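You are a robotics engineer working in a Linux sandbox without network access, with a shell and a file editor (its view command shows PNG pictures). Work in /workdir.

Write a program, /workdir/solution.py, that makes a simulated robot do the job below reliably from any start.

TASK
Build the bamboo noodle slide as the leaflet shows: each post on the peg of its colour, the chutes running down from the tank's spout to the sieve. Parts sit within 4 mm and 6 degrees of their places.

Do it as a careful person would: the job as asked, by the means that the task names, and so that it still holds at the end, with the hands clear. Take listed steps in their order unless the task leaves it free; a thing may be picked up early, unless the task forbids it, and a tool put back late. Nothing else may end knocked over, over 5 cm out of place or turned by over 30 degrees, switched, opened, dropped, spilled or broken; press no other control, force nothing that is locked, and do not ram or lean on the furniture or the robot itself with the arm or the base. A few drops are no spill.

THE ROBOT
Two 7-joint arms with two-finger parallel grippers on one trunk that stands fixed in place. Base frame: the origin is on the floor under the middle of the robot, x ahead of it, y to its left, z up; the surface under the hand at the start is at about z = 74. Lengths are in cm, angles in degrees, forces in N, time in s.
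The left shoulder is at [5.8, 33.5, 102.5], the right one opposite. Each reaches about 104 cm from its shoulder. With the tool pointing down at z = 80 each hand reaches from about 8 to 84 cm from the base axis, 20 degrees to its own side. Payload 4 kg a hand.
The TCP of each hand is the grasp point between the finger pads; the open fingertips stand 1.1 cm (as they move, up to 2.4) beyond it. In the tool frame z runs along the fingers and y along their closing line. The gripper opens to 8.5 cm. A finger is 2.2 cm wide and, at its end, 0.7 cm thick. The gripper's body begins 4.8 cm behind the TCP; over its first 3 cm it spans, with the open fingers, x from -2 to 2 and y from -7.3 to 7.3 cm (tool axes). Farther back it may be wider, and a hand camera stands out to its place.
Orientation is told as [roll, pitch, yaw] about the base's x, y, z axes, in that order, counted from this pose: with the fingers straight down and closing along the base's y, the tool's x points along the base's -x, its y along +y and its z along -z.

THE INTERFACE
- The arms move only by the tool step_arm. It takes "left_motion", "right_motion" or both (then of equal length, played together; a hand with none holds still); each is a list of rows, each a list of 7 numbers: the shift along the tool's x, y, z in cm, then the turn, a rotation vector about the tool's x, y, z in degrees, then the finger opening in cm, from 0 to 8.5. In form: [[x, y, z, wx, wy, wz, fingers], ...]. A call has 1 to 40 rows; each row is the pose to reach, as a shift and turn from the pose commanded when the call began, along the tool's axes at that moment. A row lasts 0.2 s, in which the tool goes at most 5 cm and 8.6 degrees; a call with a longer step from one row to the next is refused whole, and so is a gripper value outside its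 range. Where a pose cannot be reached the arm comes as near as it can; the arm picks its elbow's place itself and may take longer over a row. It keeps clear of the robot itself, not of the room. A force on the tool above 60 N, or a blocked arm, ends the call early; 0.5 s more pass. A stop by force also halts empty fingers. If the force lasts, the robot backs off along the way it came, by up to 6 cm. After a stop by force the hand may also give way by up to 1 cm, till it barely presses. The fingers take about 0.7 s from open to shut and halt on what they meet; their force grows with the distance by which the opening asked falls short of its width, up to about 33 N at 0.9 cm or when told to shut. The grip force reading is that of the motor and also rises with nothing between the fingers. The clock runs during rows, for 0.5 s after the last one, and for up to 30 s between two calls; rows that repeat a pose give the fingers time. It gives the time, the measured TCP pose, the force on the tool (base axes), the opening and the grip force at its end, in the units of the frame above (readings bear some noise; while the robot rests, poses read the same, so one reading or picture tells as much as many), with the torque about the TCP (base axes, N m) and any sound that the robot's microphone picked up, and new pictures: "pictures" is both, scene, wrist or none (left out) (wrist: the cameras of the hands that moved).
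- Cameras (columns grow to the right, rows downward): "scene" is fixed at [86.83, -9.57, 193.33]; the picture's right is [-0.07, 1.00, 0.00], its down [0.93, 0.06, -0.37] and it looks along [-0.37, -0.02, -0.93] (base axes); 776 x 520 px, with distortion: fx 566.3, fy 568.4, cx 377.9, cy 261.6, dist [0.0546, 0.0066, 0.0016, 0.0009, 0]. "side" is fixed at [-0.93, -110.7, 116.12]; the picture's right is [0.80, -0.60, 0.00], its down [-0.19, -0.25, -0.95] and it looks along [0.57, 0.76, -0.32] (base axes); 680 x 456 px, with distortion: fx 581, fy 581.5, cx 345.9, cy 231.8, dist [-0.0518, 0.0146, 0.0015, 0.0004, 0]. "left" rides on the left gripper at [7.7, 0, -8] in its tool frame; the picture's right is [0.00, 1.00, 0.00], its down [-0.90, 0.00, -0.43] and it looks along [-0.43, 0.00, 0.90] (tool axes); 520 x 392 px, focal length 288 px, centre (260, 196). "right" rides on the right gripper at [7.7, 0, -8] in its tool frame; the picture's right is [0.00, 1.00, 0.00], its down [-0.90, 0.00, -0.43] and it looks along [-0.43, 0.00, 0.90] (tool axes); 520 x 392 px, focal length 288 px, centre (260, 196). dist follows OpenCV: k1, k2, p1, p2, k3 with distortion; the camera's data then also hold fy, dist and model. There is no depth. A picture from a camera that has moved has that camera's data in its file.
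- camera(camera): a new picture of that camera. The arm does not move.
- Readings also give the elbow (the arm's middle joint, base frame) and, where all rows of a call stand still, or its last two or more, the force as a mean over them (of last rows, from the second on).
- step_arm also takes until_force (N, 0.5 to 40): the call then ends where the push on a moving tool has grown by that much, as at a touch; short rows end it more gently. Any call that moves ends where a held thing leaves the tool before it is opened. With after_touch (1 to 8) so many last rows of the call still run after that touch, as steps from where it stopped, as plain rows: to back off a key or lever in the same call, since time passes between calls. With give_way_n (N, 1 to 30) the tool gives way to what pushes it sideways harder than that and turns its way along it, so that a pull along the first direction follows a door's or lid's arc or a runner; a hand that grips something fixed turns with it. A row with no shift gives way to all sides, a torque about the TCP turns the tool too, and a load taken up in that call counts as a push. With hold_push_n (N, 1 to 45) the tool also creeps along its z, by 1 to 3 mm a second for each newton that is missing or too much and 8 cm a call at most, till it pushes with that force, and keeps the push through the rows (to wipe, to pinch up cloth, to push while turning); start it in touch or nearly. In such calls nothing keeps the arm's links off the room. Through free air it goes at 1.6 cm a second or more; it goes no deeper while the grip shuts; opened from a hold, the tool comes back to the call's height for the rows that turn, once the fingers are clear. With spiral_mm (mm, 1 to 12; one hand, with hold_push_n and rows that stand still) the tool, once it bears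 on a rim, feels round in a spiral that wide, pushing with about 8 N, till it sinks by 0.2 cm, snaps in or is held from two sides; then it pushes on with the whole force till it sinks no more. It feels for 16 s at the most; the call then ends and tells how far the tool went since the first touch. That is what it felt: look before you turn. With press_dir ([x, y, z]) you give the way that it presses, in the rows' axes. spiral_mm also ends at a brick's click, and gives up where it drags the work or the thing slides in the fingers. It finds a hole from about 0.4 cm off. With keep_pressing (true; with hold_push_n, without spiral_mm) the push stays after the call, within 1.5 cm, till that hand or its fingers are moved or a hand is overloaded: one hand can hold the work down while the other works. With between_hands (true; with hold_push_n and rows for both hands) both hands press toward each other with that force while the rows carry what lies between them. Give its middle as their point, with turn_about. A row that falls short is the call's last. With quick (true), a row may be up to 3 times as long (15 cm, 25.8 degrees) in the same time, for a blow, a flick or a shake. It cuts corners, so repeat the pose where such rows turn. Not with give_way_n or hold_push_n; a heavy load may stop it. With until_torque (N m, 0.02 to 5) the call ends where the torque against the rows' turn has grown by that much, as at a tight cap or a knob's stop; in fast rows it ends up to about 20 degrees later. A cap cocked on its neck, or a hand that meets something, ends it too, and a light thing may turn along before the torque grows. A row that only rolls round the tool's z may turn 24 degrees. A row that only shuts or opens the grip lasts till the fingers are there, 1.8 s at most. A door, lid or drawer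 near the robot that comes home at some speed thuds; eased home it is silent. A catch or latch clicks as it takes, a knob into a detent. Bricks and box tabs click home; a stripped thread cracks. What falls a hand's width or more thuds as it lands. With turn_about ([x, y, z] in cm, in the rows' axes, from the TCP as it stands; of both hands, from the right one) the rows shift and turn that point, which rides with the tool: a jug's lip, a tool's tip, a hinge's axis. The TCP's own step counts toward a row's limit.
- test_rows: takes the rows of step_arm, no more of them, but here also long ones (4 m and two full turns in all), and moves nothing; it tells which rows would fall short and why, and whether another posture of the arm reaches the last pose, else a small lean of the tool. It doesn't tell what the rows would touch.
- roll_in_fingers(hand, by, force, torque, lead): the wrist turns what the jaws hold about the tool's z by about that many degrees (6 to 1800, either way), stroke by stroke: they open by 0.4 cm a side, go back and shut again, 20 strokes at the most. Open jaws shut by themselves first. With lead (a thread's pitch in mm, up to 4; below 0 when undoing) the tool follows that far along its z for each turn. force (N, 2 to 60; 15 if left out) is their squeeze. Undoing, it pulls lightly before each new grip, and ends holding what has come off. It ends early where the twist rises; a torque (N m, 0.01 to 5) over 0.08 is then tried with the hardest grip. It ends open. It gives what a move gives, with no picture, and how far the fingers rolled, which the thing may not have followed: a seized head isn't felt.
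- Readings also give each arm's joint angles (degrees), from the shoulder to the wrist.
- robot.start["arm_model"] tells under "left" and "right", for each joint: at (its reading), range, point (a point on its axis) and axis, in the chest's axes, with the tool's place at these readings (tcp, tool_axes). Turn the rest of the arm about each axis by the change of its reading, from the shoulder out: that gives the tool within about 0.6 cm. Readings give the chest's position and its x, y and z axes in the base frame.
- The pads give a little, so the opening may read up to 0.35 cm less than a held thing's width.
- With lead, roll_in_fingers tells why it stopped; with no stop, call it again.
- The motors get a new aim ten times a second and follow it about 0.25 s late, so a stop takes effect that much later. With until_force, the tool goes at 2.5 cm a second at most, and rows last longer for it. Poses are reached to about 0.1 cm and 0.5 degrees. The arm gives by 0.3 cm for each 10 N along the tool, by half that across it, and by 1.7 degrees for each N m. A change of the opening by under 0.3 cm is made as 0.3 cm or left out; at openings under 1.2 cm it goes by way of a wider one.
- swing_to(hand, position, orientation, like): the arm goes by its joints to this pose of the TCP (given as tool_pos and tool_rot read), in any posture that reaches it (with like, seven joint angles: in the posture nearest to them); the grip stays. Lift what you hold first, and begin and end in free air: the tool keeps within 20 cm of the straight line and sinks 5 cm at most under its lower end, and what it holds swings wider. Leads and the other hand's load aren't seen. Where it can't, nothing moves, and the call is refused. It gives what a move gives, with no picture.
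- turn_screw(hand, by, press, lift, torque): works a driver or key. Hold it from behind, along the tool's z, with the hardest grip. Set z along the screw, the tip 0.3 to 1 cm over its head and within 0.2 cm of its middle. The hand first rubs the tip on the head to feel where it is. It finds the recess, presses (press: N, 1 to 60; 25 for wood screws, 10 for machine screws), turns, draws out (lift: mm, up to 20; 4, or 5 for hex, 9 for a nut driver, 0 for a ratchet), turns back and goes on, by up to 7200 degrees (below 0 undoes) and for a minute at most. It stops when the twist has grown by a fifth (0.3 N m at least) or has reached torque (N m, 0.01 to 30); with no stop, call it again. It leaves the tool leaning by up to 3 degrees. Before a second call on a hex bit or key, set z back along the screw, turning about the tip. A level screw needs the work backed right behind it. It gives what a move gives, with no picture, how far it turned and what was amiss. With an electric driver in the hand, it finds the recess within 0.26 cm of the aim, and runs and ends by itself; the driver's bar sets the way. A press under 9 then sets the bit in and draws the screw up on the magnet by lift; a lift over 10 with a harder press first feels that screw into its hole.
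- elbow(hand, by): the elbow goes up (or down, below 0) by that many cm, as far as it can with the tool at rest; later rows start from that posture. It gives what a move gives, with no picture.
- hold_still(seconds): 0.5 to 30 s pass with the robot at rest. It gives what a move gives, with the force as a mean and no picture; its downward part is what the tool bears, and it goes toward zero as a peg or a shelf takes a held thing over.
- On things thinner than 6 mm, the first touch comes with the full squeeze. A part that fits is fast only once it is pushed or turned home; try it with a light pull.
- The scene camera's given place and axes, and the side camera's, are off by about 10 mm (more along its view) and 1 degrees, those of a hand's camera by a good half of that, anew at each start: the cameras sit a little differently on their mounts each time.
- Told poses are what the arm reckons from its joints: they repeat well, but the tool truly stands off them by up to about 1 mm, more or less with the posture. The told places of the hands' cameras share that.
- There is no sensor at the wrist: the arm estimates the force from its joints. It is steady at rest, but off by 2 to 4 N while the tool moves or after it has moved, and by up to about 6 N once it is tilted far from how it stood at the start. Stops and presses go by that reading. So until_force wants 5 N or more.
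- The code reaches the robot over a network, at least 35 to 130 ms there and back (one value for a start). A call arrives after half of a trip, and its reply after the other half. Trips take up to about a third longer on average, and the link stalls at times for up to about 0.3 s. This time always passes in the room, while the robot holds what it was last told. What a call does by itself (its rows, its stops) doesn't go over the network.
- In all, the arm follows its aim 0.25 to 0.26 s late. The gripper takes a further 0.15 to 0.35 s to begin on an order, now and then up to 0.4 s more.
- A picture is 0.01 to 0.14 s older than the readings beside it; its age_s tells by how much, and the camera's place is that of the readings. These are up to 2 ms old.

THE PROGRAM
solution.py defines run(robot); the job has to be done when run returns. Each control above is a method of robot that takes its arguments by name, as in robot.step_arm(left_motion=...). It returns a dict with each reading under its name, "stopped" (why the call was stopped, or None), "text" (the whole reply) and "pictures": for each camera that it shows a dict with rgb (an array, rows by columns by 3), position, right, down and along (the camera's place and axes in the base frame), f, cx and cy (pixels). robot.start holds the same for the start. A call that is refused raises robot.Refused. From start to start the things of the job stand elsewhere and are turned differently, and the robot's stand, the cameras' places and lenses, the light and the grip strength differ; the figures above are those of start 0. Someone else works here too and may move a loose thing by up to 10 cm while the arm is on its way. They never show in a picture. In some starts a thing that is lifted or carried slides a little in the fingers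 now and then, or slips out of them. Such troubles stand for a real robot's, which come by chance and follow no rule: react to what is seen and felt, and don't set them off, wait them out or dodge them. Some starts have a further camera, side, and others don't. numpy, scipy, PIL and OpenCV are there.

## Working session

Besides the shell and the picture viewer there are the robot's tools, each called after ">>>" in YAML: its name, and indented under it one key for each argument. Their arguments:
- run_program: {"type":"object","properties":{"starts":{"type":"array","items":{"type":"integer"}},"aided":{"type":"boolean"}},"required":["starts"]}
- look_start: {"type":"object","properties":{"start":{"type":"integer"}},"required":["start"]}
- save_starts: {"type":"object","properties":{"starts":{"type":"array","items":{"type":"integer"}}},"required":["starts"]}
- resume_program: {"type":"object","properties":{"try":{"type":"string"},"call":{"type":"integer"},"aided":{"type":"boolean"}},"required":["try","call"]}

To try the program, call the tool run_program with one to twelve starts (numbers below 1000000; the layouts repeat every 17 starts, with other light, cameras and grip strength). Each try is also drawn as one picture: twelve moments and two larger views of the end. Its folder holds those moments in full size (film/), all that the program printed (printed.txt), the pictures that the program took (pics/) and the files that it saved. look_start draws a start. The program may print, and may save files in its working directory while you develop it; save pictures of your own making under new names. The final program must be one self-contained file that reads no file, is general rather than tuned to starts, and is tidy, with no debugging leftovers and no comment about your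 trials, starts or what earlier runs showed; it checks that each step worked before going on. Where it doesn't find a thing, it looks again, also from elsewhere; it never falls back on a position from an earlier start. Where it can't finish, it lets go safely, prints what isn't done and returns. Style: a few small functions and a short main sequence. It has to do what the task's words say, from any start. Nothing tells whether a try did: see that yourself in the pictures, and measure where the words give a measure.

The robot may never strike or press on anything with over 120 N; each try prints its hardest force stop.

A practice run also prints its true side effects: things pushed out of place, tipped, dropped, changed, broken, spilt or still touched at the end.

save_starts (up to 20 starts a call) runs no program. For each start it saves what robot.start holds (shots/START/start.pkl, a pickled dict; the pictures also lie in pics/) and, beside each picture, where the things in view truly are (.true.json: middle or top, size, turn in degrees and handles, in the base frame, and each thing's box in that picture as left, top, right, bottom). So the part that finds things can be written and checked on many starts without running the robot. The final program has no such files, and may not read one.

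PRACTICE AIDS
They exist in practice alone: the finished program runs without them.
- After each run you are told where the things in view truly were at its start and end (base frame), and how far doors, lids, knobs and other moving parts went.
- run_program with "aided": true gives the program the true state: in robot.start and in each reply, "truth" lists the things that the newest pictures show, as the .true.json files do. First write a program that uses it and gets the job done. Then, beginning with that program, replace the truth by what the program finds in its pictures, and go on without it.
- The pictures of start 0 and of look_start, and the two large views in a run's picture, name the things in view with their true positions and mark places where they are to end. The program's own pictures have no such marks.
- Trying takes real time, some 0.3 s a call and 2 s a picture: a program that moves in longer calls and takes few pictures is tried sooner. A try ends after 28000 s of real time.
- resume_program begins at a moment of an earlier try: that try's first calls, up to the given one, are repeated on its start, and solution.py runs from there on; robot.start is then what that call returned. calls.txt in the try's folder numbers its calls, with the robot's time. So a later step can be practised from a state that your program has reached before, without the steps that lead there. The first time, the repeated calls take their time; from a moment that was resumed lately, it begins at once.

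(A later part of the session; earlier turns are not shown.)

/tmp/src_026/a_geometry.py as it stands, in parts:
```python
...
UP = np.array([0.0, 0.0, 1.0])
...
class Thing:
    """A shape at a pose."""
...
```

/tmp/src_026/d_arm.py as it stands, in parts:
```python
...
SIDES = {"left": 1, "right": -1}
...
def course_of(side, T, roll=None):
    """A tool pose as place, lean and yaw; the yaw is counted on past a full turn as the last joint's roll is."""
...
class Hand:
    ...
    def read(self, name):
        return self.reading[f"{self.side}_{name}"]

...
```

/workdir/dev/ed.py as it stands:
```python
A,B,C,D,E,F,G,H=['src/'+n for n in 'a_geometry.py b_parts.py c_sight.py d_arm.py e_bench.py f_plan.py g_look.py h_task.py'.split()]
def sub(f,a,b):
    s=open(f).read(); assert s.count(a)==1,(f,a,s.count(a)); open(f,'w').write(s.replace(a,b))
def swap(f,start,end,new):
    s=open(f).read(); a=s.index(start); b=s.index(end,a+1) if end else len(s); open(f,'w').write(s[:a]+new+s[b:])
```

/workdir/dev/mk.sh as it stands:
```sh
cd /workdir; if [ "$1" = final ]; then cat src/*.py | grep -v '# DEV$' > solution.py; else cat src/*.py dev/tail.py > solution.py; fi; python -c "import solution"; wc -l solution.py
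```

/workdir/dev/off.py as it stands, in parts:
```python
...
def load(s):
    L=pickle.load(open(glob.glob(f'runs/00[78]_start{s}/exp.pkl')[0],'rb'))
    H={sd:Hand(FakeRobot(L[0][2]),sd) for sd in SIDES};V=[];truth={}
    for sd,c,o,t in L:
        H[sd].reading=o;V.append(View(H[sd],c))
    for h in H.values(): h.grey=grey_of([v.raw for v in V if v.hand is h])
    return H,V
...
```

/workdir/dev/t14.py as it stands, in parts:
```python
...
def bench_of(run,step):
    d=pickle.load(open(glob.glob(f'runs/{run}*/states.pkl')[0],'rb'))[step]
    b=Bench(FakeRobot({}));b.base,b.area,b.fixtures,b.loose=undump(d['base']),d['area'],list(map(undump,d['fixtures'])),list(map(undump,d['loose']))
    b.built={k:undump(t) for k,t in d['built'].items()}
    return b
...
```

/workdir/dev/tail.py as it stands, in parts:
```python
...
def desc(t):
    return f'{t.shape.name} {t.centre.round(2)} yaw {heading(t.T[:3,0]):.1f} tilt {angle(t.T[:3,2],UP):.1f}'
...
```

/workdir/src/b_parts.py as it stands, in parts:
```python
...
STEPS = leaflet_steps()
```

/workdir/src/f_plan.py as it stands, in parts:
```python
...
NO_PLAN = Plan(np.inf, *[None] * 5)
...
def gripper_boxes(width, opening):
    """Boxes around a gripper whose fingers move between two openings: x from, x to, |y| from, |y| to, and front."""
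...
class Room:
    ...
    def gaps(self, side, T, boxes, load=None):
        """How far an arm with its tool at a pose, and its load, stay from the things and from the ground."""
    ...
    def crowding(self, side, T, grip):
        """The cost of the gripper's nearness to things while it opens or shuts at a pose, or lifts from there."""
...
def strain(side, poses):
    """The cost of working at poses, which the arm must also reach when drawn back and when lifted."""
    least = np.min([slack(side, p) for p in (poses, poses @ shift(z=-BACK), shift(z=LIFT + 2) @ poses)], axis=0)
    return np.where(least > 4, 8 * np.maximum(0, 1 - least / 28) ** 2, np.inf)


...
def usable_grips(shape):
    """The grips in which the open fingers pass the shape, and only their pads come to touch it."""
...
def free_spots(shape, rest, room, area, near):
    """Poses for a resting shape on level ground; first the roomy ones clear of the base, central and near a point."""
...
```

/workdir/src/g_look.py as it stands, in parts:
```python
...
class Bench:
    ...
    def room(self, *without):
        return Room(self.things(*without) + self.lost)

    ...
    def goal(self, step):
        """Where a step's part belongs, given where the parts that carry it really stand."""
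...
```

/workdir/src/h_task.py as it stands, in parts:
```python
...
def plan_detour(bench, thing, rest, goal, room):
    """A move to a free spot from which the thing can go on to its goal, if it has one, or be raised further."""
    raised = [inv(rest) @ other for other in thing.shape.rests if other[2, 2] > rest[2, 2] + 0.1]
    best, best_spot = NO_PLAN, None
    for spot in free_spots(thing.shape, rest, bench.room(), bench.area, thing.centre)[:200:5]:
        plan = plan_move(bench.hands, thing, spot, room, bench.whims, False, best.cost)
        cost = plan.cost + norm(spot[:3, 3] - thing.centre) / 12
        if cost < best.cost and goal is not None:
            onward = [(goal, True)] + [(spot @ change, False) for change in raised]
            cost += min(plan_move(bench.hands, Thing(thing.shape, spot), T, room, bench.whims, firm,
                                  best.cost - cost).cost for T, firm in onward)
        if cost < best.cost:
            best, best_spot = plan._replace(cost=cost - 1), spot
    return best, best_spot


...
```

```bash
cd /workdir && export OMP_NUM_THREADS=1 OPENBLAS_NUM_THREADS=1; ls /tmp/bad_7*; cat > dev/t29.py <<'E'
exec(open('dev/t14.py').read().split("if __name__")[0])
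run,idx,T=pickle.load(open(sys.argv[1],'rb'));b=bench_of(run,idx);sh=STEPS[idx].shape
b.loose=[t for t in b.loose if t.shape is not sh];th=Thing(sh,T);b.loose.append(th);room=b.room(th)
print(desc(b.base),[desc(f) for f in b.fixtures])
for g in usable_grips(sh):
    for s in sh.spins:
        P=T@s@g.T
        if P[2,2]<-0.3:
            for side in SIDES:
                st=strain(side,P[None])[0]
                if st<np.inf or side=='right': print(side,g.T[:3,3],g.width,round(g.opening,1),course_of(side,P),round(st,1),np.round(room.gaps(side,P,gripper_boxes(g.width,g.opening)),2),room.crowding(side,P,g))
for rest in sh.rests:
    sp=free_spots(sh,rest,b.room(),b.area,th.centre);print(len(sp),[ (s[:2,3].round(0).tolist()) for s in sp[:200:20]], plan_detour(b,th,rest,b.goal(STEPS[idx]),room)[0].cost,plan_detour(b,th,rest,None,room)[0].cost)
E
python dev/t29.py $(ls /tmp/bad_7*)
```

```text
/tmp/bad_72_9.pkl
base         [ 47.3 -24.5  75.7] yaw -88 tilt 0 ['leaflet      [ 74.5 -18.2  87.5] yaw -9 tilt 0', 'post tray    [46.   7.3 74.9] yaw -0 tilt 0', 'chute tray   [ 47.7 -57.2  74.4] yaw -6 tilt 0']
right [-9.18  0.94  6.26] 0.4 2.2 [ 50.77 -63.98  78.33  11.71  42.45 163.48] inf [3.   0.98] 0
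right [-9.18  0.94  6.26] 0.4 1.3 [ 50.77 -63.98  78.33  11.71  42.45 163.48] inf [3.   0.99] 0
right [-9.18  0.94  6.26] 0.4 2.2 [ 50.77 -63.98  78.33  11.71  42.45 -16.52] inf [3.   0.98] 0
right [-9.18  0.94  6.26] 0.4 1.3 [ 50.77 -63.98  78.33  11.71  42.45 -16.52] inf [3.   0.99] 0
right [-9.19  1.1   6.13] 0.4 2.2 [ 50.63 -63.94  78.46   9.71  35.74 163.53] inf [3.   1.02] 0
right [-9.19  1.1   6.13] 0.4 1.3 [ 50.63 -63.94  78.46   9.71  35.74 163.53] inf [3.   1.03] 0
right [-9.19  1.1   6.13] 0.4 2.2 [ 50.63 -63.94  78.46   9.71  35.74 -16.47] inf [3.   1.02] 0
right [-9.19  1.1   6.13] 0.4 1.3 [ 50.63 -63.94  78.46   9.71  35.74 -16.47] inf [3.   1.03] 0
right [-5.5   1.78  1.15] 2.46 4.3 [ 47.18 -58.74  78.17   0.     0.   159.86] 0.0 [3.   0.96] 0
right [-5.5   1.78  1.15] 2.46 3.4 [ 47.18 -58.74  78.17   0.     0.   159.86] 0.0 [3.   0.96] 0
right [-5.5   1.78  1.15] 2.46 4.3 [ 47.18 -58.74  78.17  -0.    -0.   -20.14] inf [3.   0.96] 0
right [-5.5   1.78  1.15] 2.46 3.4 [ 47.18 -58.74  78.17  -0.    -0.   -20.14] inf [3.   0.96] 0
right [-5.5   1.39 -0.37] 2.46 4.3 [  45.86  -58.25   77.5   -17.56  -47.88 -200.14] inf [3.   0.33] 0
right [-5.5   1.39 -0.37] 2.46 3.4 [  45.86  -58.25   77.5   -17.56  -47.88 -200.14] inf [3.   0.33] 0
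right [-5.5   1.39 -0.37] 2.46 4.3 [ 45.86 -58.25  77.5  -17.56 -47.88 -20.14] inf [3.   0.19] 0
right [-5.5   1.39 -0.37] 2.46 3.4 [ 45.86 -58.25  77.5  -17.56 -47.88 -20.14] inf [3.   0.19] 0
right [5.5  1.78 0.45] 2.46 4.3 [ 50.32 -48.18  78.04   0.     0.   159.86] 0.0 [3.   0.83] 0
right [5.5  1.78 0.45] 2.46 3.4 [ 50.32 -48.18  78.04   0.     0.   159.86] 0.0 [3.   0.83] 0
right [5.5  1.78 0.45] 2.46 4.3 [ 50.32 -48.18  78.04  -0.    -0.   339.86] inf [3.   0.83] 0
right [5.5  1.78 0.45] 2.46 3.4 [ 50.32 -48.18  78.04  -0.    -0.   339.86] inf [3.   0.83] 0
right [ 5.5   1.39 -1.07] 2.46 4.3 [ 49.   -47.69  77.37 -17.56 -47.88 519.86] inf [0.  0.2] inf
right [ 5.5   1.39 -1.07] 2.46 3.4 [ 49.   -47.69  77.37 -17.56 -47.88 519.86] inf [0.  0.2] inf
right [ 5.5   1.39 -1.07] 2.46 4.3 [ 49.   -47.69  77.37 -17.56 -47.88 339.86] inf [0.   0.05] inf
right [ 5.5   1.39 -1.07] 2.46 3.4 [ 49.   -47.69  77.37 -17.56 -47.88 339.86] inf [0.   0.05] inf
610 [[48.0, -76.0], [40.0, -74.0], [64.0, -76.0], [68.0, -69.0], [70.0, -67.0], [70.0, -69.0], [72.0, -64.0], [72.0, -68.0], [72.0, -69.0], [74.0, -56.0]] inf inf
652 [[48.0, -73.0], [60.0, -72.0], [66.0, -77.0], [68.0, -60.0], [68.0, -65.0], [74.0, -59.0], [68.0, -78.0], [68.0, -72.0], [74.0, -49.0], [74.0, -62.0]] inf 3.5897578607233473
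660 [[48.0, -78.0], [60.0, -78.0], [66.0, -62.0], [40.0, -57.0], [68.0, -64.0], [70.0, -56.0], [74.0, -61.0], [68.0, -72.0], [74.0, -56.0], [70.0, -55.0]] inf inf
625 [[48.0, -76.0], [40.0, -76.0], [68.0, -65.0], [70.0, -57.0], [68.0, -73.0], [70.0, -70.0], [70.0, -72.0], [74.0, -55.0], [74.0, -60.0], [74.0, -62.0]] inf inf
```

```bash
cd /workdir && export OMP_NUM_THREADS=1 OPENBLAS_NUM_THREADS=1; python - <<'E'
exec(open('dev/ed.py').read())
sub(H, """    best, best_spot = NO_PLAN, None
    for spot in free_spots(thing.shape, rest, bench.room(), bench.area, thing.centre)[:200:5]:
""", """    best, best_spot = NO_PLAN, None
    spots = free_spots(thing.shape, rest, bench.room() if goal is None else room, bench.area, thing.centre)
    for count, spot in enumerate(spots[:600:5]):
        if count >= 40 and best.hand:
            break
""")
E
python dev/t29.py $(ls /tmp/bad_7*) | tail -4; (timeout 500 python dev/t17.py 73 40 > /tmp/o1.txt 2>&1 &  timeout 500 python dev/t17.py 74 40 8 9 14 15 16 17 > /tmp/o2.txt 2>&1; wait); cat /tmp/o1.txt /tmp/o2.txt
```

```text
610 [[48.0, -76.0], [40.0, -74.0], [64.0, -76.0], [68.0, -69.0], [70.0, -67.0], [70.0, -69.0], [72.0, -64.0], [72.0, -68.0], [72.0, -69.0], [74.0, -56.0]] inf inf
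652 [[48.0, -73.0], [60.0, -72.0], [66.0, -77.0], [68.0, -60.0], [68.0, -65.0], [74.0, -59.0], [68.0, -78.0], [68.0, -72.0], [74.0, -49.0], [74.0, -62.0]] 8.804509437545903 3.5897578607233473
660 [[48.0, -78.0], [60.0, -78.0], [66.0, -62.0], [40.0, -57.0], [68.0, -64.0], [70.0, -56.0], [74.0, -61.0], [68.0, -72.0], [74.0, -56.0], [70.0, -55.0]] inf inf
625 [[48.0, -76.0], [40.0, -76.0], [68.0, -65.0], [70.0, -57.0], [68.0, -73.0], [70.0, -70.0], [70.0, -72.0], [74.0, -55.0], [74.0, -60.0], [74.0, -62.0]] inf inf
ok start11 8 3 chute        [ 50.  -45.7  77.3] yaw -171 tilt 180 chur14/50>51(8s) chur6/44>35(4s) chur1/15>15(0s)
ok start6 6 0 yellow post  [68.8  3.2 78.4] yaw 12 tilt 0 yell8/30>30(1s)
ok start9 10 0 blue post    [48.5  3.1 81.1] yaw -19 tilt 0 blur0/0>0(0s)
ok start13 5 0 red post     [81.1 14.4 76.5] yaw 59 tilt 0 redl12/30>30(5s)
ok start5 2 2 cup          [45.2  3.6 77.1] yaw 57 tilt 180 redl1/0>0(12s) cupl6/48>51(9s) cupr3/53>30(0s)
ok start7 9 0 chute        [ 43.4 -38.2  77.3] yaw -62 tilt 0 chur0/0>0(0s)
ok start8 6 1 yellow post  [46.8 -3.  76. ] yaw -91 tilt 90 yelr9/33>60(2s)
ok start13 17 0 spout        [61.1 19.  75.4] yaw 156 tilt 90 spol9/15>33(2s)
BAD start5 5 1 red post     [ 42.7 -22.9  76.8] yaw 26 tilt 90 FAIL 9s
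ok start13 4 0 red post     [ 41.6 -20.2  78.1] yaw -33 tilt 0 redl2/0>0(1s)
ok start7 10 1 blue post    [49.3 20.6 76. ] yaw 102 tilt 90 blul8/0>90(35s) blur0/15>15(0s)
ok start6 13 1 white post   [53.6  1.6 76. ] yaw 96 tilt 90 whil7/45>45(1s)
ok start9 16 0 lid          [34.9 -4.1 76.1] yaw 49 tilt 0 lidr1/0>0(0s)
ok start6 12 0 white post   [52.3 -4.3 82.8] yaw 34 tilt 0 whir0/0>0(0s)
ok start1 4 1 red post     [ 45.1 -25.1  76.8] yaw -135 tilt 90 redr20/25>65(7s) redr2/0>0(0s)
ok start8 9 2 chute        [ 58.9 -53.5  76.7] yaw -46 tilt 79 chur8/0>0(13s) chur5/44>35(4s) chur0/0>0(0s)
ok start1 7 0 yellow post  [36.6 -0.9 79.2] yaw 154 tilt 0 yelr0/0>0(0s)
ok start9 0 0 tub          [ 36.  -48.3  76.8] yaw -167 tilt 0 tubr0/5>5(1s)
ok start7 11 0 blue post    [49.8 -7.6 81.9] yaw 39 tilt 0 blul0/15>15(0s)
ok start1 7 1 yellow post  [34.  -0.2 76. ] yaw 174 tilt 90 yelr6/0>90(24s) yelr0/15>15(0s)
ok start6 17 0 spout        [66.5 12.5 74.6] yaw 104 tilt 90 spol2/0>30(0s)
ok start10 4 0 red post     [61.9  0.5 76.5] yaw -54 tilt 0 redr2/0>0(1s)
ok start5 14 1 chute        [ 47.4 -59.5  76.7] yaw -154 tilt 79 chur9/37>42(4s) chur0/0>0(0s)
ok start7 10 1 blue post    [49.9 17.8 76. ] yaw -81 tilt 90 blur8/45>45(3s)
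ok start13 7 1 yellow post  [48.2 11.9 76. ] yaw 89 tilt 90 yell4/25>65(19s) yell0/15>15(0s)
ok start13 2 2 cup          [48.8 11.5 77.1] yaw -137 tilt 180 cupl15/48>51(10s) cupl2/53>30(0s)
ok start6 13 1 white post   [45.8  2.6 76. ] yaw 42 tilt 90 whir10/15>90(17s) whil0/0>0(0s)
ok start6 13 1 white post   [54.8  8.  76. ] yaw 73 tilt 90 whil6/45>45(1s)
ok start7 2 1 cup          [31.2 10.9 77.3] yaw -49 tilt 83 cupr4/40>45(1s)
ok start7 5 0 red post     [40.2 13.8 77.3] yaw 60 tilt 0 redl2/0>0(1s)
ok start9 10 1 blue post    [57.5  6.7 76. ] yaw -131 tilt 90 blul9/45>45(2s)
ok start11 8 1 chute        [ 60.3 -51.   76.7] yaw -90 tilt 79 chur9/0>0(8s) chur6/44>35(3s) chur1/15>15(0s)
ok start1 16 0 lid          [35.8  0.9 76.1] yaw -63 tilt 0 lidr1/0>0(0s)
ok start13 11 1 blue post    [57.  -9.1 76.8] yaw 74 tilt 90 blul10/45>45(17s)
ok start6 7 0 yellow post  [78.6 14.9 78.4] yaw 120 tilt 0 yell1/15>15(0s)
ok start9 12 0 white post   [55.8  5.2 82.8] yaw 110 tilt 0 whir0/0>0(0s)
ok start8 2 1 cup          [44.8  5.3 77.3] yaw -84 tilt 83 cupr7/73>17(1s)
ok start11 16 1 lid          [34.5  2.6 77.2] yaw -101 tilt 38 lidl2/24>15(0s)
ok start13 16 0 lid          [48.2  6.6 76.1] yaw -129 tilt 0 lidl2/15>15(0s)
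ok start8 11 1 blue post    [66.2 -1.4 75.2] yaw 90 tilt 90 blul10/30>60(16s)
ok start5 17 0 spout        [58.7  0.7 75.4] yaw -171 tilt 90 spor3/0>0(0s)
ok start7 8 3 chute        [ 46.9 -37.8  77.3] yaw 141 tilt 180 chul14/50>51(10s) chur7/44>35(4s) chur0/0>0(0s)
src/d_arm.py:28: RuntimeWarning: invalid value encountered in arcsin
  joints = [np.arctan2(n[:, 1], n[:, 0]), np.arcsin((np.cross(UP, u) * hinge).sum(1)), 0 * n[:, 0],
BAD start10 16 1 lid          [ 44.9 -15.9  78. ] yaw -138 tilt 38 FAIL 14s
ok start13 9 3 chute        [ 55.8 -45.8  77.3] yaw -91 tilt 180 chur14/50>51(6s) chur4/44>35(3s) chur0/0>0(0s)
ok start5 16 1 lid          [38.5 -3.2 77.2] yaw -141 tilt 38 lidl3/37>15(0s)
ok start11 17 0 spout        [66.7  2.2 74.6] yaw 49 tilt 90 spol2/0>30(0s)
ok start13 8 1 chute        [ 61.9 -37.1  76.7] yaw -20 tilt 79 chur5/44>35(3s) chur0/0>0(0s)
ok start6 14 0 chute        [ 55.3 -51.1  77.3] yaw 179 tilt 0 chur0/0>0(0s)
ok start7 16 2 lid          [39.7 12.7 76.4] yaw 111 tilt 145 lidl5/16>16(11s) lidl2/56>52(9s) lidl1/38>0(0s)
ok start10 9 2 chute        [ 44.6 -53.8  76.7] yaw 39 tilt 79 chur8/0>0(17s) chur6/44>35(5s) chur0/0>0(0s)
ok start9 14 3 chute        [ 54.7 -45.5  77.3] yaw 178 tilt 180 chur10/50>51(10s) chur5/44>35(3s) chur0/0>0(0s)
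ok start13 17 0 spout        [62.4 34.4 74.6] yaw 90 tilt 90 spol2/15>33(0s)
ok start1 9 2 chute        [ 56.  -49.4  76.7] yaw 161 tilt 79 chur5/44>35(4s) chur0/0>0(0s)
ok start13 15 2 tank         [48.7 25.2 79.4] yaw -30 tilt 78 tanr5/63>35(1s)
ok start9 8 1 chute        [ 53.8 -52.5  76.7] yaw -37 tilt 79 chur7/44>35(4s) chur1/15>15(1s)
ok start8 9 3 chute        [ 55.1 -51.9  77.3] yaw -74 tilt 180 chur11/50>51(9s) chur5/44>35(4s) chur0/0>0(0s)
ok start6 8 3 chute        [ 55.7 -56.6  77.3] yaw 166 tilt 180 chur9/50>51(7s) chur6/44>35(3s) chur1/15>15(0s)
ok start8 14 1 chute        [ 51.9 -47.8  76.7] yaw 17 tilt 79 chur6/44>35(3s) chur0/0>0(0s)
ok start6 15 1 tank         [33.4 -0.5 78.7] yaw 16 tilt 83 tanl6/15>85(3s) tanr0/0>0(0s)
ok start11 9 1 chute        [ 56.8 -46.7  76.7] yaw -151 tilt 79 chur6/37>42(4s) chur0/0>0(0s)
ok start13 8 2 chute        [ 59.8 -42.4  76.7] yaw -140 tilt 79 chur8/0>0(11s) chur5/44>35(3s) chur0/0>0(0s)
ok start8 14 0 chute        [ 50.2 -56.   77.3] yaw -99 tilt 0 chur0/0>0(0s)
ok start6 15 0 tank         [52.1  4.6 78.8] yaw 34 tilt 0 tanr0/0>0(0s)
ok start1 8 3 chute        [ 57.5 -51.3  77.3] yaw 21 tilt 180 chur16/50>51(13s) chur6/37>42(4s) chur0/0>0(0s)
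ok start9 9 2 chute        [ 55.2 -50.3  76.7] yaw -174 tilt 79 chur9/37>42(3s) chur0/0>0(0s)
ok start7 8 3 chute        [ 47.7 -33.9  77.3] yaw -136 tilt 180 chul13/50>51(8s) chur5/44>35(4s) chur0/0>0(0s)
ok start13 14 1 chute        [ 65.8 -42.6  76.7] yaw 92 tilt 79 chur9/0>0(8s) chur5/44>35(3s) chur0/0>0(0s)
ok start13 17 0 spout        [53.3 23.9 75.4] yaw 161 tilt 90 spor5/15>15(0s)
ok start9 16 3 lid          [41.3 -2.5 76.1] yaw 60 tilt 180 lidr3/20>15(9s) lidl1/55>54(5s) lidl2/24>15(0s)
ok start11 9 2 chute        [ 57.  -46.5  76.7] yaw -153 tilt 79 chur9/0>0(10s) chur5/44>35(3s) chur0/0>0(0s)
ok start5 14 0 chute        [ 50.8 -50.2  77.3] yaw -32 tilt 0 chur0/0>0(0s)
BAD start8 17 0 spout        [ 55.3 -13.4  76.2] yaw -105 tilt 90 FAIL 3s
ok start8 8 1 chute        [ 56.  -65.7  76.7] yaw -24 tilt 79 chur6/44>35(4s) chur1/15>15(0s)
ok start1 17 0 spout        [42.3  2.  75.4] yaw -156 tilt 90 spor0/0>0(0s)
ok start13 17 0 spout        [58.8 25.9 75.4] yaw -94 tilt 90 spol5/15>33(0s)
BAD start11 14 3 chute        [ 57.9 -48.5  77.3] yaw -131 tilt 180 FAIL 16s
ok start9 9 2 chute        [ 51.4 -45.3  76.7] yaw 10 tilt 79 chur8/0>0(14s) chur5/44>35(4s) chur0/0>0(0s)
ok start5 14 1 chute        [ 48.4 -57.   76.7] yaw 168 tilt 79 chur6/44>35(4s) chur0/0>0(0s)
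ok start7 14 0 chute        [ 43.8 -32.3  77.3] yaw -150 tilt 0 chur0/0>0(0s)
ok start13 16 3 lid          [44.1 19.5 76.1] yaw 4 tilt 180 lidr2/20>16(9s) lidl1/55>54(6s) lidl2/26>15(0s)
```

```bash
cd /workdir; ls; wc -l src/*.py; sed -n 1,60p src/d_arm.py
```

```text
calib0.py
dev
fitshape.py
fs1.py
fs2.py
fs3.py
lib0.py
mont.py
p1.pkl
p2.pkl
p3.pkl
pics
runs
shapes_dev.py
shots
solution.py
src
start0
util.py
v
  225 src/a_geometry.py
  200 src/b_parts.py
  302 src/c_sight.py
  142 src/d_arm.py
  158 src/e_bench.py
  219 src/f_plan.py
  246 src/g_look.py
  385 src/h_task.py
 1877 total


# ---------------------------------------------------------------- arms

SIDES = {"left": 1, "right": -1}
UPPER_ARM, FOREARM, WRIST_TO_TCP = 42.08, 31.44, 30.95
JOINT_LIMITS = np.array([175, 126, 175, 145, 175, 117, 175])
JOINT_SIGNS = {"left": np.array([-1, 1, 1, 1, 1, 1, 1]), "right": np.array([1, 1, -1, 1, -1, 1, -1])}
WIDE_OPEN = 8.5


class Trouble(Exception):
    """A step did not go as it should."""


def shoulder(side):
    return np.array([6, 33.5 * SIDES[side], 102.5])


def posture(side, poses):
    """For tool poses: the joint angles with the elbow up, the reach to spare, and the elbow's and wrist's places."""
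    wrist = poses[:, :3, 3] - WRIST_TO_TCP * poses[:, :3, 2] - shoulder(side)
    span, n = norm(wrist, axis=1, keepdims=True), unit(wrist)
    along = np.minimum((UPPER_ARM ** 2 - FOREARM ** 2 + span ** 2) / (2 * span), UPPER_ARM - 0.01)
    elbow = along * n + np.sqrt(UPPER_ARM ** 2 - along ** 2) * unit(UP - n * n[:, 2:])
    u, f, hinge = unit(elbow), unit(wrist - elbow), unit(np.cross(UP, n))
    N = np.stack([np.cross(hinge, f), hinge, f], 1) @ poses[:, :3, :3]
    joints = [np.arctan2(n[:, 1], n[:, 0]), np.arcsin((np.cross(UP, u) * hinge).sum(1)), 0 * n[:, 0],
              np.arccos((u * f).sum(1).clip(-1, 1)), np.arctan2(N[:, 1, 2], N[:, 0, 2]),
              np.arccos(N[:, 2, 2].clip(-1, 1)), np.arctan2(-N[:, 2, 1], N[:, 2, 0])]
    return (np.degrees(joints).T * JOINT_SIGNS[side], UPPER_ARM + FOREARM - span[:, 0],
            elbow + shoulder(side), wrist + shoulder(side))


def slack(side, poses):
    """How far tool poses keep from the arm's limits, a straight wrist and the robot's body, roughly in degrees."""
    joints, spare, _, wrist = posture(side, np.reshape(poses, (-1, 4, 4)))
    to_limits = ((JOINT_LIMITS - np.abs(joints)) * (1, 1, 1, 1, 0.4, 1, 0.5)).min(1)
    to_body = np.hypot(wrist[:, 0] - 6, np.maximum(wrist[:, 1] * SIDES[side], 0)) - 15
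    least = np.min([to_limits, 6 * spare, 2 * (joints[:, 5] - 12), 4 * to_body], axis=0)
    return least.reshape(np.shape(poses)[:-2])


def course_of(side, T, roll=None):
    """A tool pose as place, lean and yaw; the yaw is counted on past a full turn as the last joint's roll is."""
    lean = unit(np.cross(-UP, T[:3, 2])) * angle(-UP, T[:3, 2])
    yaw = heading(-(turn(*-lean) @ T)[:3, 0])
    joints, _, _, wrist = posture(side, T[None])
    rough = heading(wrist[0] - shoulder(side)) + 180 - SIDES[side] * (joints[0, 6] if roll is None else roll)
    return np.r_[T[:3, 3], lean[:2], yaw + 360 * np.round((rough - yaw) / 360)]


def poses_of(courses):
    flat = np.reshape(courses, (-1, 6))
    turns = (Rotation.from_rotvec(flat[:, 3:] * (1, 1, 0), degrees=True)
             * Rotation.from_rotvec(flat[:, 3:] * (0, 0, 1), degrees=True))
    poses = np.tile(SAME, (len(flat), 1, 1))
    poses[:, :3, :3], poses[:, :3, 3] = turns.as_matrix(), flat[:, :3]
    return (poses @ FINGERS_DOWN).reshape(*np.shape(courses)[:-1], 4, 4)
```

```bash
cd /workdir; python - <<'E'
exec(open('dev/ed.py').read())
sub(D,"np.arcsin((np.cross(UP, u) * hinge).sum(1)), 0 * n[:, 0],","np.arcsin((np.cross(UP, u) * hinge).sum(1).clip(-1, 1)), 0 * n[:, 0],")
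E
sh dev/mk.sh; awk 'length>120' src/*.py; cat src/h_task.py
```

```text
1940 solution.py
        snap("placed", views[-1], [seen], others, index, round(match, 2), gap(thing.T, seen.T), gap(bench.goal(STEPS[index]), seen.T)[:3])  # DEV
    snap("load", view, [thing], bench.things(), round(match, 2), gap(SAME, inv(hand.pose) @ thing.T @ inv(hand.load.T)), hand.read("gripper_width"))  # DEV
    snap("site", view, [Thing(t.shape, change @ t.T) for t in site], bench.things(*site) + [load], round(match, 2), gap(axes, change @ axes))  # DEV
        snap("slide", view, [hand.carried], [], beyond, round(inside, 2), hand.read("contact_force"), gap(place, hand.pose))  # DEV
        note("plan", index, plan.hand.side, round(plan.cost, 1), desc(plan.thing), course_of(plan.hand.side, plan.pick), course_of(plan.hand.side, plan.place), spot is not None)  # DEV


# ---------------------------------------------------------------- handling

TOUCH, PRESS = 6, 12
SLIPS = [shift(z=down) @ turn(y=swivel) for down in (0, 1.2) for swivel in (0, -18, 18)]
HOPS = [(0, 0), (0, 0), *[(0.19, yaw) for yaw in (90, 270, 30, 210, 150, 330)]]


def pick(bench, plan, step):
    """Takes hold of a loose thing after a last look at it, draws it out of the step's place if need be, lifts it."""
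    hand, thing, grip = plan.hand, plan.thing, plan.grip
    make_way(bench, hand)
    travel(bench, hand, plan.pick @ shift(z=-BACK), grip.opening)
    view, others = hand.look(), bench.things(thing)
    guesses = [thing.T @ other @ inv(thing.T) for other in (SAME, *thing.shape.lookalikes)]
    change, match = track([thing], [view], others, (0.2, 0.2, 0.05, 1, 1, 1.5), (0.7, 0.7, 0.2, 4, 4, 6), guesses)
    seen = settled(thing.after(change), others)
    snap("measure", view, [seen], others, round(match, 2), gap(thing.T, seen.T))  # DEV
    grasp, thing.T = seen.T @ inv(thing.T) @ plan.pick, seen.T
    shifted = norm(grasp[:3, 3] - plan.pick[:3, 3]) > 0.8 or norm(turn_of(inv(grasp) @ plan.pick)) > 15
    if match < (THERE if shifted else GONE):
        bench.lose(thing)
    recheck(bench, [view], bench.loose)
    if bench.lost or shifted:
        raise Trouble("things have moved")
    stop = hand.play(np.array([grasp @ shift(z=z) for z in np.linspace(-BACK, 0, 10)]), until_force=8)
    if not stop:
        hand.set_fingers(max(grip.width - 1.2, 0))
    note("grasp", stop, hand.read("gripper_width"), grip.width, hand.read("grip_force"), gap(hand.pose, grasp))  # DEV
    hand.grip = grip
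    if stop or not hand.holds:
        let_go(hand)
        bench.lose(thing)
        raise Trouble(f"the fingers missed the {thing.shape.name}")
    bench.remove(thing)
    hand.load = Thing(thing.shape, inv(hand.pose) @ thing.T)
    stuck = norm(thing.centre - moved(bench.goal(step), step.shape.centre)) < 2
    if (stuck and hand.go(shift(*-2 * bench.way(step)) @ hand.pose, 0.6)) or hand.go(shift(z=LIFT) @ hand.pose, 1.5):
        raise Trouble(f"the {thing.shape.name} did not lift")


def let_go(hand):
    """Opens the fingers a little and draws them back."""
    hand.set_fingers(hand.grip.opening)
    hand.load = None
    hand.go(hand.pose @ shift(z=-BACK), 1.2)


def measure_load(bench, hand, view):
    """Corrects how the load lies in the fingers, in which it may have slid or swivelled."""
    guesses = [hand.pose @ slip @ inv(hand.pose) for slip in SLIPS]
    roll = 2 if hand.load.shape is CHUTE else 0.4
    change, match = track([hand.carried], [view], bench.things(), (0.1, 0.15, 0.08, roll, 1.2, 0.6),
                          (0.6, 0.15, 0.6, 2.5, 8, 2), guesses, hand.pose)
    thing = hand.carried.after(change)
    snap("load", view, [thing], bench.things(), round(match, 2), gap(SAME, inv(hand.pose) @ thing.T @ inv(hand.load.T)), hand.read("gripper_width"))  # DEV
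    if match < GONE or not hand.holds:
        raise Trouble(f"the {thing.shape.name} is not in the fingers as it should be")
    hand.load.T = inv(hand.pose) @ thing.T


def measure_site(bench, step, view):
    """Corrects the base with all that is built on it, and then each part that is to carry the step's part."""
    site, load = [bench.base, *bench.built.values()], view.hand.carried
    axes = shift(*bench.goal(step)[:3, 3])
    change, match = track(site, [view], bench.things(*site) + [load], FLAT * 0.2, FLAT * 1.2, axes=axes)
    snap("site", view, [Thing(t.shape, change @ t.T) for t in site], bench.things(*site) + [load], round(match, 2), gap(axes, change @ axes))  # DEV
    if match < (GONE + THERE) / 2:
        bench.lost.append(bench.base)
        raise Trouble("the base is not where it was")
    bench.move_base(change)
    for thing in [bench.built[k] for k in dict(step.anchors)]:
        others = bench.things(thing) + [load]
        fitted, match = refit(thing, [view], others, FLAT * (0.1, 0.1, 1, 1, 1, 2), thing.T)
        snap("support", view, [fitted], others, round(match, 2), gap(thing.T, fitted.T))  # DEV
        if match > THERE:
            thing.T = fitted.T
        elif match < GONE and shows([view], thing, others):
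            bench.lose(thing)
            raise Trouble(f"the {thing.shape.name} is not where it was")


def placement(bench, hand, goal, per_degree=0.003):
    """A tool pose that has the load at a goal and the gripper clear of things; turning there has its cost."""
    poses = goal @ hand.load.shape.spins @ inv(hand.load.T)
    turning = np.array([norm((course_of(hand.side, T) - hand.course)[3:]) for T in poses])
    room = Room(bench.things() + bench.lost, margin=0.06)
    pose = room.cheapest(hand.side, poses, strain(hand.side, poses) + per_degree * turning, hand.grip)[1]
    if pose is None:
        raise Trouble(f"the {hand.load.shape.name} cannot be placed in this grip")
    return pose


def peek(bench, hand, step, above):
    """A pose at or beside the one given that shows both the load's foot and the parts that are to carry it."""
    def open_to(T, points, blockers):
        eye, ahead = moved(T, CAMERA), moved(inv(T), points) - CAMERA
        inside = np.abs(np.degrees(np.arctan2(-ahead[:, 0], ahead[:, 2])) - CAMERA_SLANT) < 32
        return np.mean(inside & (cast(blockers, eye, unit(points - eye))[0] > norm(points - eye, axis=1)))

    def worth(T):
        load, gripper = Thing(hand.load.shape, T @ hand.load.T), Thing(gripper_of(hand.grip.width), T)
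        shown = open_to(T, load.T[:3, 3] + square, bench.built.values()) / 2
        shown += sum(open_to(T, mark + square, [load, gripper]) / len(marks) for mark in marks)
        return shown - 0.02 * norm(T[:3, 3] - above[:3, 3])

    square = np.array([(x, y, 0.3) for x in (-1.2, 1.2) for y in (-1.2, 1.2)])
    marks = [moved(bench.built[k].T, point) for k, point in step.anchors]
    room, boxes = bench.room(), gripper_boxes(hand.grip.width, hand.grip.width)
    poses = [shift(*turn(z=yaw)[:3, 0] * far) @ above for far in (2.5, 4.5, 6.5, 8) for yaw in range(0, 360, 30)]
    poses = [T for T in poses if slack(hand.side, T) > 6 and min(room.gaps(hand.side, T, boxes, hand.load)) > 1.3]
    return max([above, *poses], key=worth)


def lower_home(hand, place, depth):
    """Lowers the load till it bears, and presses if it catches; tells whether it went in far enough to be let go."""
    def short():
        return hand.pose[2, 3] - place[2, 3]

    stop = hand.go(shift(z=-0.5) @ place, 0.4, until_force=TOUCH)
    note("touch", bool(stop), round(short(), 2), hand.read("contact_force"), gap(place, hand.pose))  # DEV
    if 0.15 < short() < depth - 0.25:
        hand.play([hand.pose] * 4, hold_push_n=PRESS, press_dir=(-UP @ hand.pose[:3, :3]).tolist())
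        note("press", round(short(), 2), hand.read("contact_force"), gap(place, hand.pose))  # DEV
    return short() < np.clip(depth - 0.3, 0.3, 0.7) and hand.holds


def on_both_posts(bench, hand, step):
    """Whether both legs of the held chute are home; if one has caught, the chute may settle between loose fingers."""
    legs, shut = [moved(inv(step.T) @ STEPS[k].T, point) for k, point in step.anchors], hand.opening
    for openings in ((), (hand.grip.width + 0.4, shut)):
        for opening in openings:
            hand.set_fingers(opening)
        measure_load(bench, hand, hand.look())
        note("legs", (moved(hand.carried.T, legs) - moved(bench.goal(step), legs)).ravel())  # DEV
        if (moved(hand.carried.T, legs) - moved(bench.goal(step), legs))[:, 2].max() < 0.45:
            return True
    return False


def length_in_boss(view, spout, way):
    """How much of the spout's leading end the boss hides; copper is a much stronger colour than cane."""
    axis = spout.T[:3, 2] * np.sign(spout.T[:3, 2] @ way)
    spots = view.project(spout.centre + 0.55 * UP + np.arange(2.4, 0.3, -0.05)[:, None] * axis)[0]
    rgb = cv2.remap(view.rgb, spots[None].astype("f4"), None, cv2.INTER_LINEAR)[0]
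    strength = 1 - rgb.min(1) / (rgb.max(1) + 1)
    return 0.2 + 0.05 * np.sum(strength > np.median(strength[-8:]) + 0.2)


def slide_home(hand, place, way, depth):
    """Slides the spout in; it starts a little high, as the boss rises when the tank gives way before it."""
    for beyond, rise, short in ((0.1, 0.1, 0.22), (0.6, 0, 0.32), (0.9, -0.1, 0.42)):
        hand.go(shift(*beyond * way + rise * UP) @ place, 0.3, until_force=TOUCH)
        view = hand.look()
        inside = length_in_boss(view, hand.carried, way)
        snap("slide", view, [hand.carried], [], beyond, round(inside, 2), hand.read("contact_force"), gap(place, hand.pose))  # DEV
        if inside > depth - short:
            return not hand.go(shift(*0.1 * way) @ place, 0.3) and hand.holds
        if inside < 0.35:
            break
    return False


def insert(bench, hand, step, hop):
    """Measures the load and its place and tries once to bring it home, off the aim by a hop (length and heading)."""
    way = bench.way(step)
    hover = shift(*-way * (step.depth + 1.2))
    travel(bench, hand, peek(bench, hand, step, shift(z=1.2) @ hover @ placement(bench, hand, bench.goal(step))))
    view = hand.look()
    measure_load(bench, hand, view)
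    measure_site(bench, step, view)
    aside = hop[0] * turn(*way * hop[1])[:3, :3] @ hand.pose[:3, 1]
    place = shift(*aside) @ placement(bench, hand, bench.goal(step), per_degree=1)
    travel(bench, hand, hover @ place)
    home = slide_home(hand, place, way, step.depth) if step.shape is SPOUT else lower_home(hand, place, step.depth)
    if home and (step.shape is not CHUTE or on_both_posts(bench, hand, step)):
        return True
    note("MISS", hop)  # DEV
    hand.go(hover @ place, 0.6)
    return False


def mount(bench, hand, index):
    """Puts the load in its place, lets go and checks that it sits there."""
    step = STEPS[index]
    if not any(insert(bench, hand, step, hop) for hop in HOPS):
        raise Trouble(f"the {step.shape.name} does not go home")
    bench.built[index] = Thing(step.shape, hand.pose_for(bench.goal(step)) @ hand.load.T)
    let_go(hand)
    confirm(bench, index, [hand.look()])


def lower_and_let_go(bench, hand, place):
    """Lowers the load toward a pose of the tool till it, or a fingertip, touches, and notes how it comes to lie."""
    hand.go(shift(z=-0.8) @ place, 0.4, until_force=TOUCH)
    note("down", gap(place, hand.pose))  # DEV
    thing = hand.carried
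    let_go(hand)
    bench.add(refit(thing, [hand.look()], bench.things(), (0.4, 0.4, 0.3, 4, 4, 3))[0])


def set_down(bench, hand, spot):
    """Carries the load to a free spot and leaves it there."""
    travel(bench, hand, shift(z=1.5) @ placement(bench, hand, shift(z=1) @ spot))
    with suppress(Trouble):
        measure_load(bench, hand, hand.look())
    if not hand.holds:
        raise Trouble(f"the {hand.load.shape.name} has slipped out")
    above = placement(bench, hand, shift(z=1) @ spot, per_degree=1)
    travel(bench, hand, above)
    lower_and_let_go(bench, hand, shift(z=-1) @ above)


def put_away(bench, hand):
    """Sets the load down on the first free spot that its grip allows: upright, lying, or else as it hangs."""
    shape, room = hand.load.shape, bench.room()
    for rest in (*shape.rests, shape.grounded(hand.carried.T)):
        for spot in free_spots(shape, rest, room, bench.area, hand.carried.centre)[:300]:
            poses = shift(z=1) @ spot @ shape.spins @ inv(hand.load.T)
            if room.cheapest(hand.side, poses, strain(hand.side, poses), hand.grip, 12)[1] is not None:
                return set_down(bench, hand, spot)
    raise Trouble(f"there is no room to set the {shape.name} down")


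# ---------------------------------------------------------------- the job

ATTEMPTS = 12


def plan_detour(bench, thing, rest, goal, room):
    """A move to a free spot from which the thing can go on to its goal, if it has one, or be raised further."""
    raised = [inv(rest) @ other for other in thing.shape.rests if other[2, 2] > rest[2, 2] + 0.1]
    best, best_spot = NO_PLAN, None
    spots = free_spots(thing.shape, rest, bench.room() if goal is None else room, bench.area, thing.centre)
    for count, spot in enumerate(spots[:600:5]):
        if count >= 40 and best.hand:
            break
        plan = plan_move(bench.hands, thing, spot, room, bench.whims, False, best.cost)
        cost = plan.cost + norm(spot[:3, 3] - thing.centre) / 12
        if cost < best.cost and goal is not None:
            onward = [(goal, True)] + [(spot @ change, False) for change in raised]
            cost += min(plan_move(bench.hands, Thing(thing.shape, spot), T, room, bench.whims, firm,
                                  best.cost - cost).cost for T, firm in onward)
        if cost < best.cost:
            best, best_spot = plan._replace(cost=cost - 1), spot
    return best, best_spot


def plan_best(bench, things, goal, ignored=()):
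    """The best move of one of the things: straight to the goal, if any, or to a spot if that is much easier."""
    rooms, best = {thing: bench.room(thing, *ignored) for thing in things}, (np.inf, NO_PLAN, None)
    for rest, extra in zip([None, *things[0].shape.rests], (0, 9, 30, 55, 80, 105)):
        for thing, room in rooms.items() if extra < best[0] else ():
            if rest is not None:
                plan, spot = plan_detour(bench, thing, rest, goal, room)
                best = min(best, (plan.cost + extra, plan, spot), key=itemgetter(0))
            elif goal is not None:
                plan = plan_move(bench.hands, thing, goal, room, bench.whims)
                best = min(best, (plan.cost + 4 * max(bench.setbacks - 2, 0), plan, None), key=itemgetter(0))
    return best[1:]


def walled_in(bench, part):
    """The loose things that no hand could take any more once a part is built."""
    room, around = Room(bench.things(*bench.loose) + [part]), cKDTree(part.skin[:, :2])
    near = [thing for thing in bench.loose if around.query(thing.skin[:, :2])[0].min() < 13]
    return [thing for thing in near if not plan_move(bench.hands, thing, thing.T, room, np.zeros, False).hand]


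def next_move(bench, step):
    """What to move next for a step, a part or what is in its way, and the spot for it if not its place."""
    goal, things = bench.goal(step), [thing for thing in bench.loose if thing.shape is step.shape]
    if not things:
        raise Trouble(f"no {step.shape.name} is to be seen")
    part, move = Thing(step.shape, goal), plan_best(bench, things, goal)
    if move[0].hand:
        first = [thing for thing in walled_in(bench, part) if thing is not move[0].thing]
    else:
        wanted = cKDTree(np.vstack([thing.skin for thing in (*things, part)]))
        gaps = {thing: wanted.query(thing.skin)[0].min() for thing in bench.loose if thing not in things}
        near = sorted((thing for thing in gaps if gaps[thing] < 8), key=gaps.get)
        first = near if near and plan_best(bench, things, goal, near)[0].hand else []
    for plan, spot in itertools.chain((plan_best(bench, [thing], None) for thing in first), [move]):
        if plan.hand:
            return plan, spot
    for thing in things:
        bench.lose(thing)
    raise Trouble(f"the {step.shape.name} cannot be reached")


def empty_hands(bench):
    """Sets down what is still held after some trouble; a load that is gone counts as lost below the hand."""
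    for hand in bench.hands:
        if hand.load and hand.holds:
            put_away(bench, hand)
        elif hand.load:
            bench.lose(Thing(hand.load.shape, shift(*hand.carried.centre[:2], TABLE_TOP) @ hand.load.shape.rests[0]))
            hand.load = None


def covering(bench, index):
    """The step whose part has to come off first for an earlier step's part to go in or out, if there is one."""
    step = STEPS[index]
    skin = moved(bench.goal(step), step.shape.skin)
    swept = cKDTree(np.vstack([skin - far * bench.way(step) for far in np.arange(0.5, LIFT + 0.5, 0.5)]))
    for later in sorted(bench.built, reverse=True):
        if later > index and swept.query(bench.built[later].skin)[0].min() < 0.3:
            return covering(bench, later) or later
    return None


def advance(bench):
    """Makes one move toward the first step of the leaflet that isn't done."""
    if not bench.surveyed:
        survey(bench, scatter=bench.setbacks)
    empty_hands(bench)
    look_for_missing(bench)
    checkpoint(bench, bench.to_do()[0] if bench.to_do() else 18)  # DEV
    for index in bench.to_do()[:1]:
        cover = covering(bench, index)
        plan, spot = plan_best(bench, [bench.built[cover]], None) if cover else next_move(bench, STEPS[index])
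        if not plan.hand:
            raise Trouble(f"the {STEPS[cover].shape.name} is in the way and cannot be taken off")
        note("plan", index, plan.hand.side, round(plan.cost, 1), desc(plan.thing), course_of(plan.hand.side, plan.pick), course_of(plan.hand.side, plan.place), spot is not None)  # DEV
        pick(bench, plan, STEPS[cover or index])
        if spot is None:
            mount(bench, plan.hand, index)
        else:
            set_down(bench, plan.hand, spot)


def inspect(bench):
    """Looks at the finished slide from all round; a part that sits right vouches for those that carry it."""
    views = look_around(bench, bench.base.centre + 8 * UP, 4, bench.hands, height=32)
    site = [bench.base, *bench.built.values()]
    bench.move_base(fit(site, views, bench.things(*site), FLAT * 0.3)[0])
    for index, thing in list(bench.built.items()):
        if not bench.carries(thing):
            confirm(bench, index, views)


def build(bench, refused):
    """Works through the leaflet, and tries each step again when something goes wrong."""
    attempts = Counter()
    while bench.to_do():
        index = bench.to_do()[0]
        if attempts[index] == ATTEMPTS:
            raise Trouble(f"the {STEPS[index].shape.name} could not be put in its place")
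        try:
            advance(bench)
            bench.setbacks = 0
            if not bench.to_do():
                inspect(bench)
        except (Trouble, refused) as trouble:
            note("TROUBLE", index, trouble)  # DEV
            print(f"Trying again: {trouble}.")
            bench.setbacks += 1
        attempts[index] += 1


def unload(bench, hand):
    """Sets down what a hand holds right below it."""
    if hand.load:
        lower_and_let_go(bench, hand, shift(z=-bench.room().height(hand.carried.skin)) @ hand.pose)


def withdraw(bench, refused):
    """Sets down whatever is held and takes both hands away."""
    for action in (empty_hands, *(partial(last, hand=hand) for last in (unload, park) for hand in bench.hands)):
        try:
            action(bench)
        except (Trouble, refused) as trouble:
            print(f"While withdrawing: {trouble}.")


def run(robot):
    bench = Bench(robot)
    try:
        build(bench, robot.Refused)
    except (Trouble, robot.Refused) as trouble:
        print(f"Stopped: {trouble}.")
    withdraw(bench, robot.Refused)
    left = ", ".join(STEPS[index].shape.name for index in bench.to_do())
    print(f"Not in place: {left}." if left else "The slide is built.")
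```

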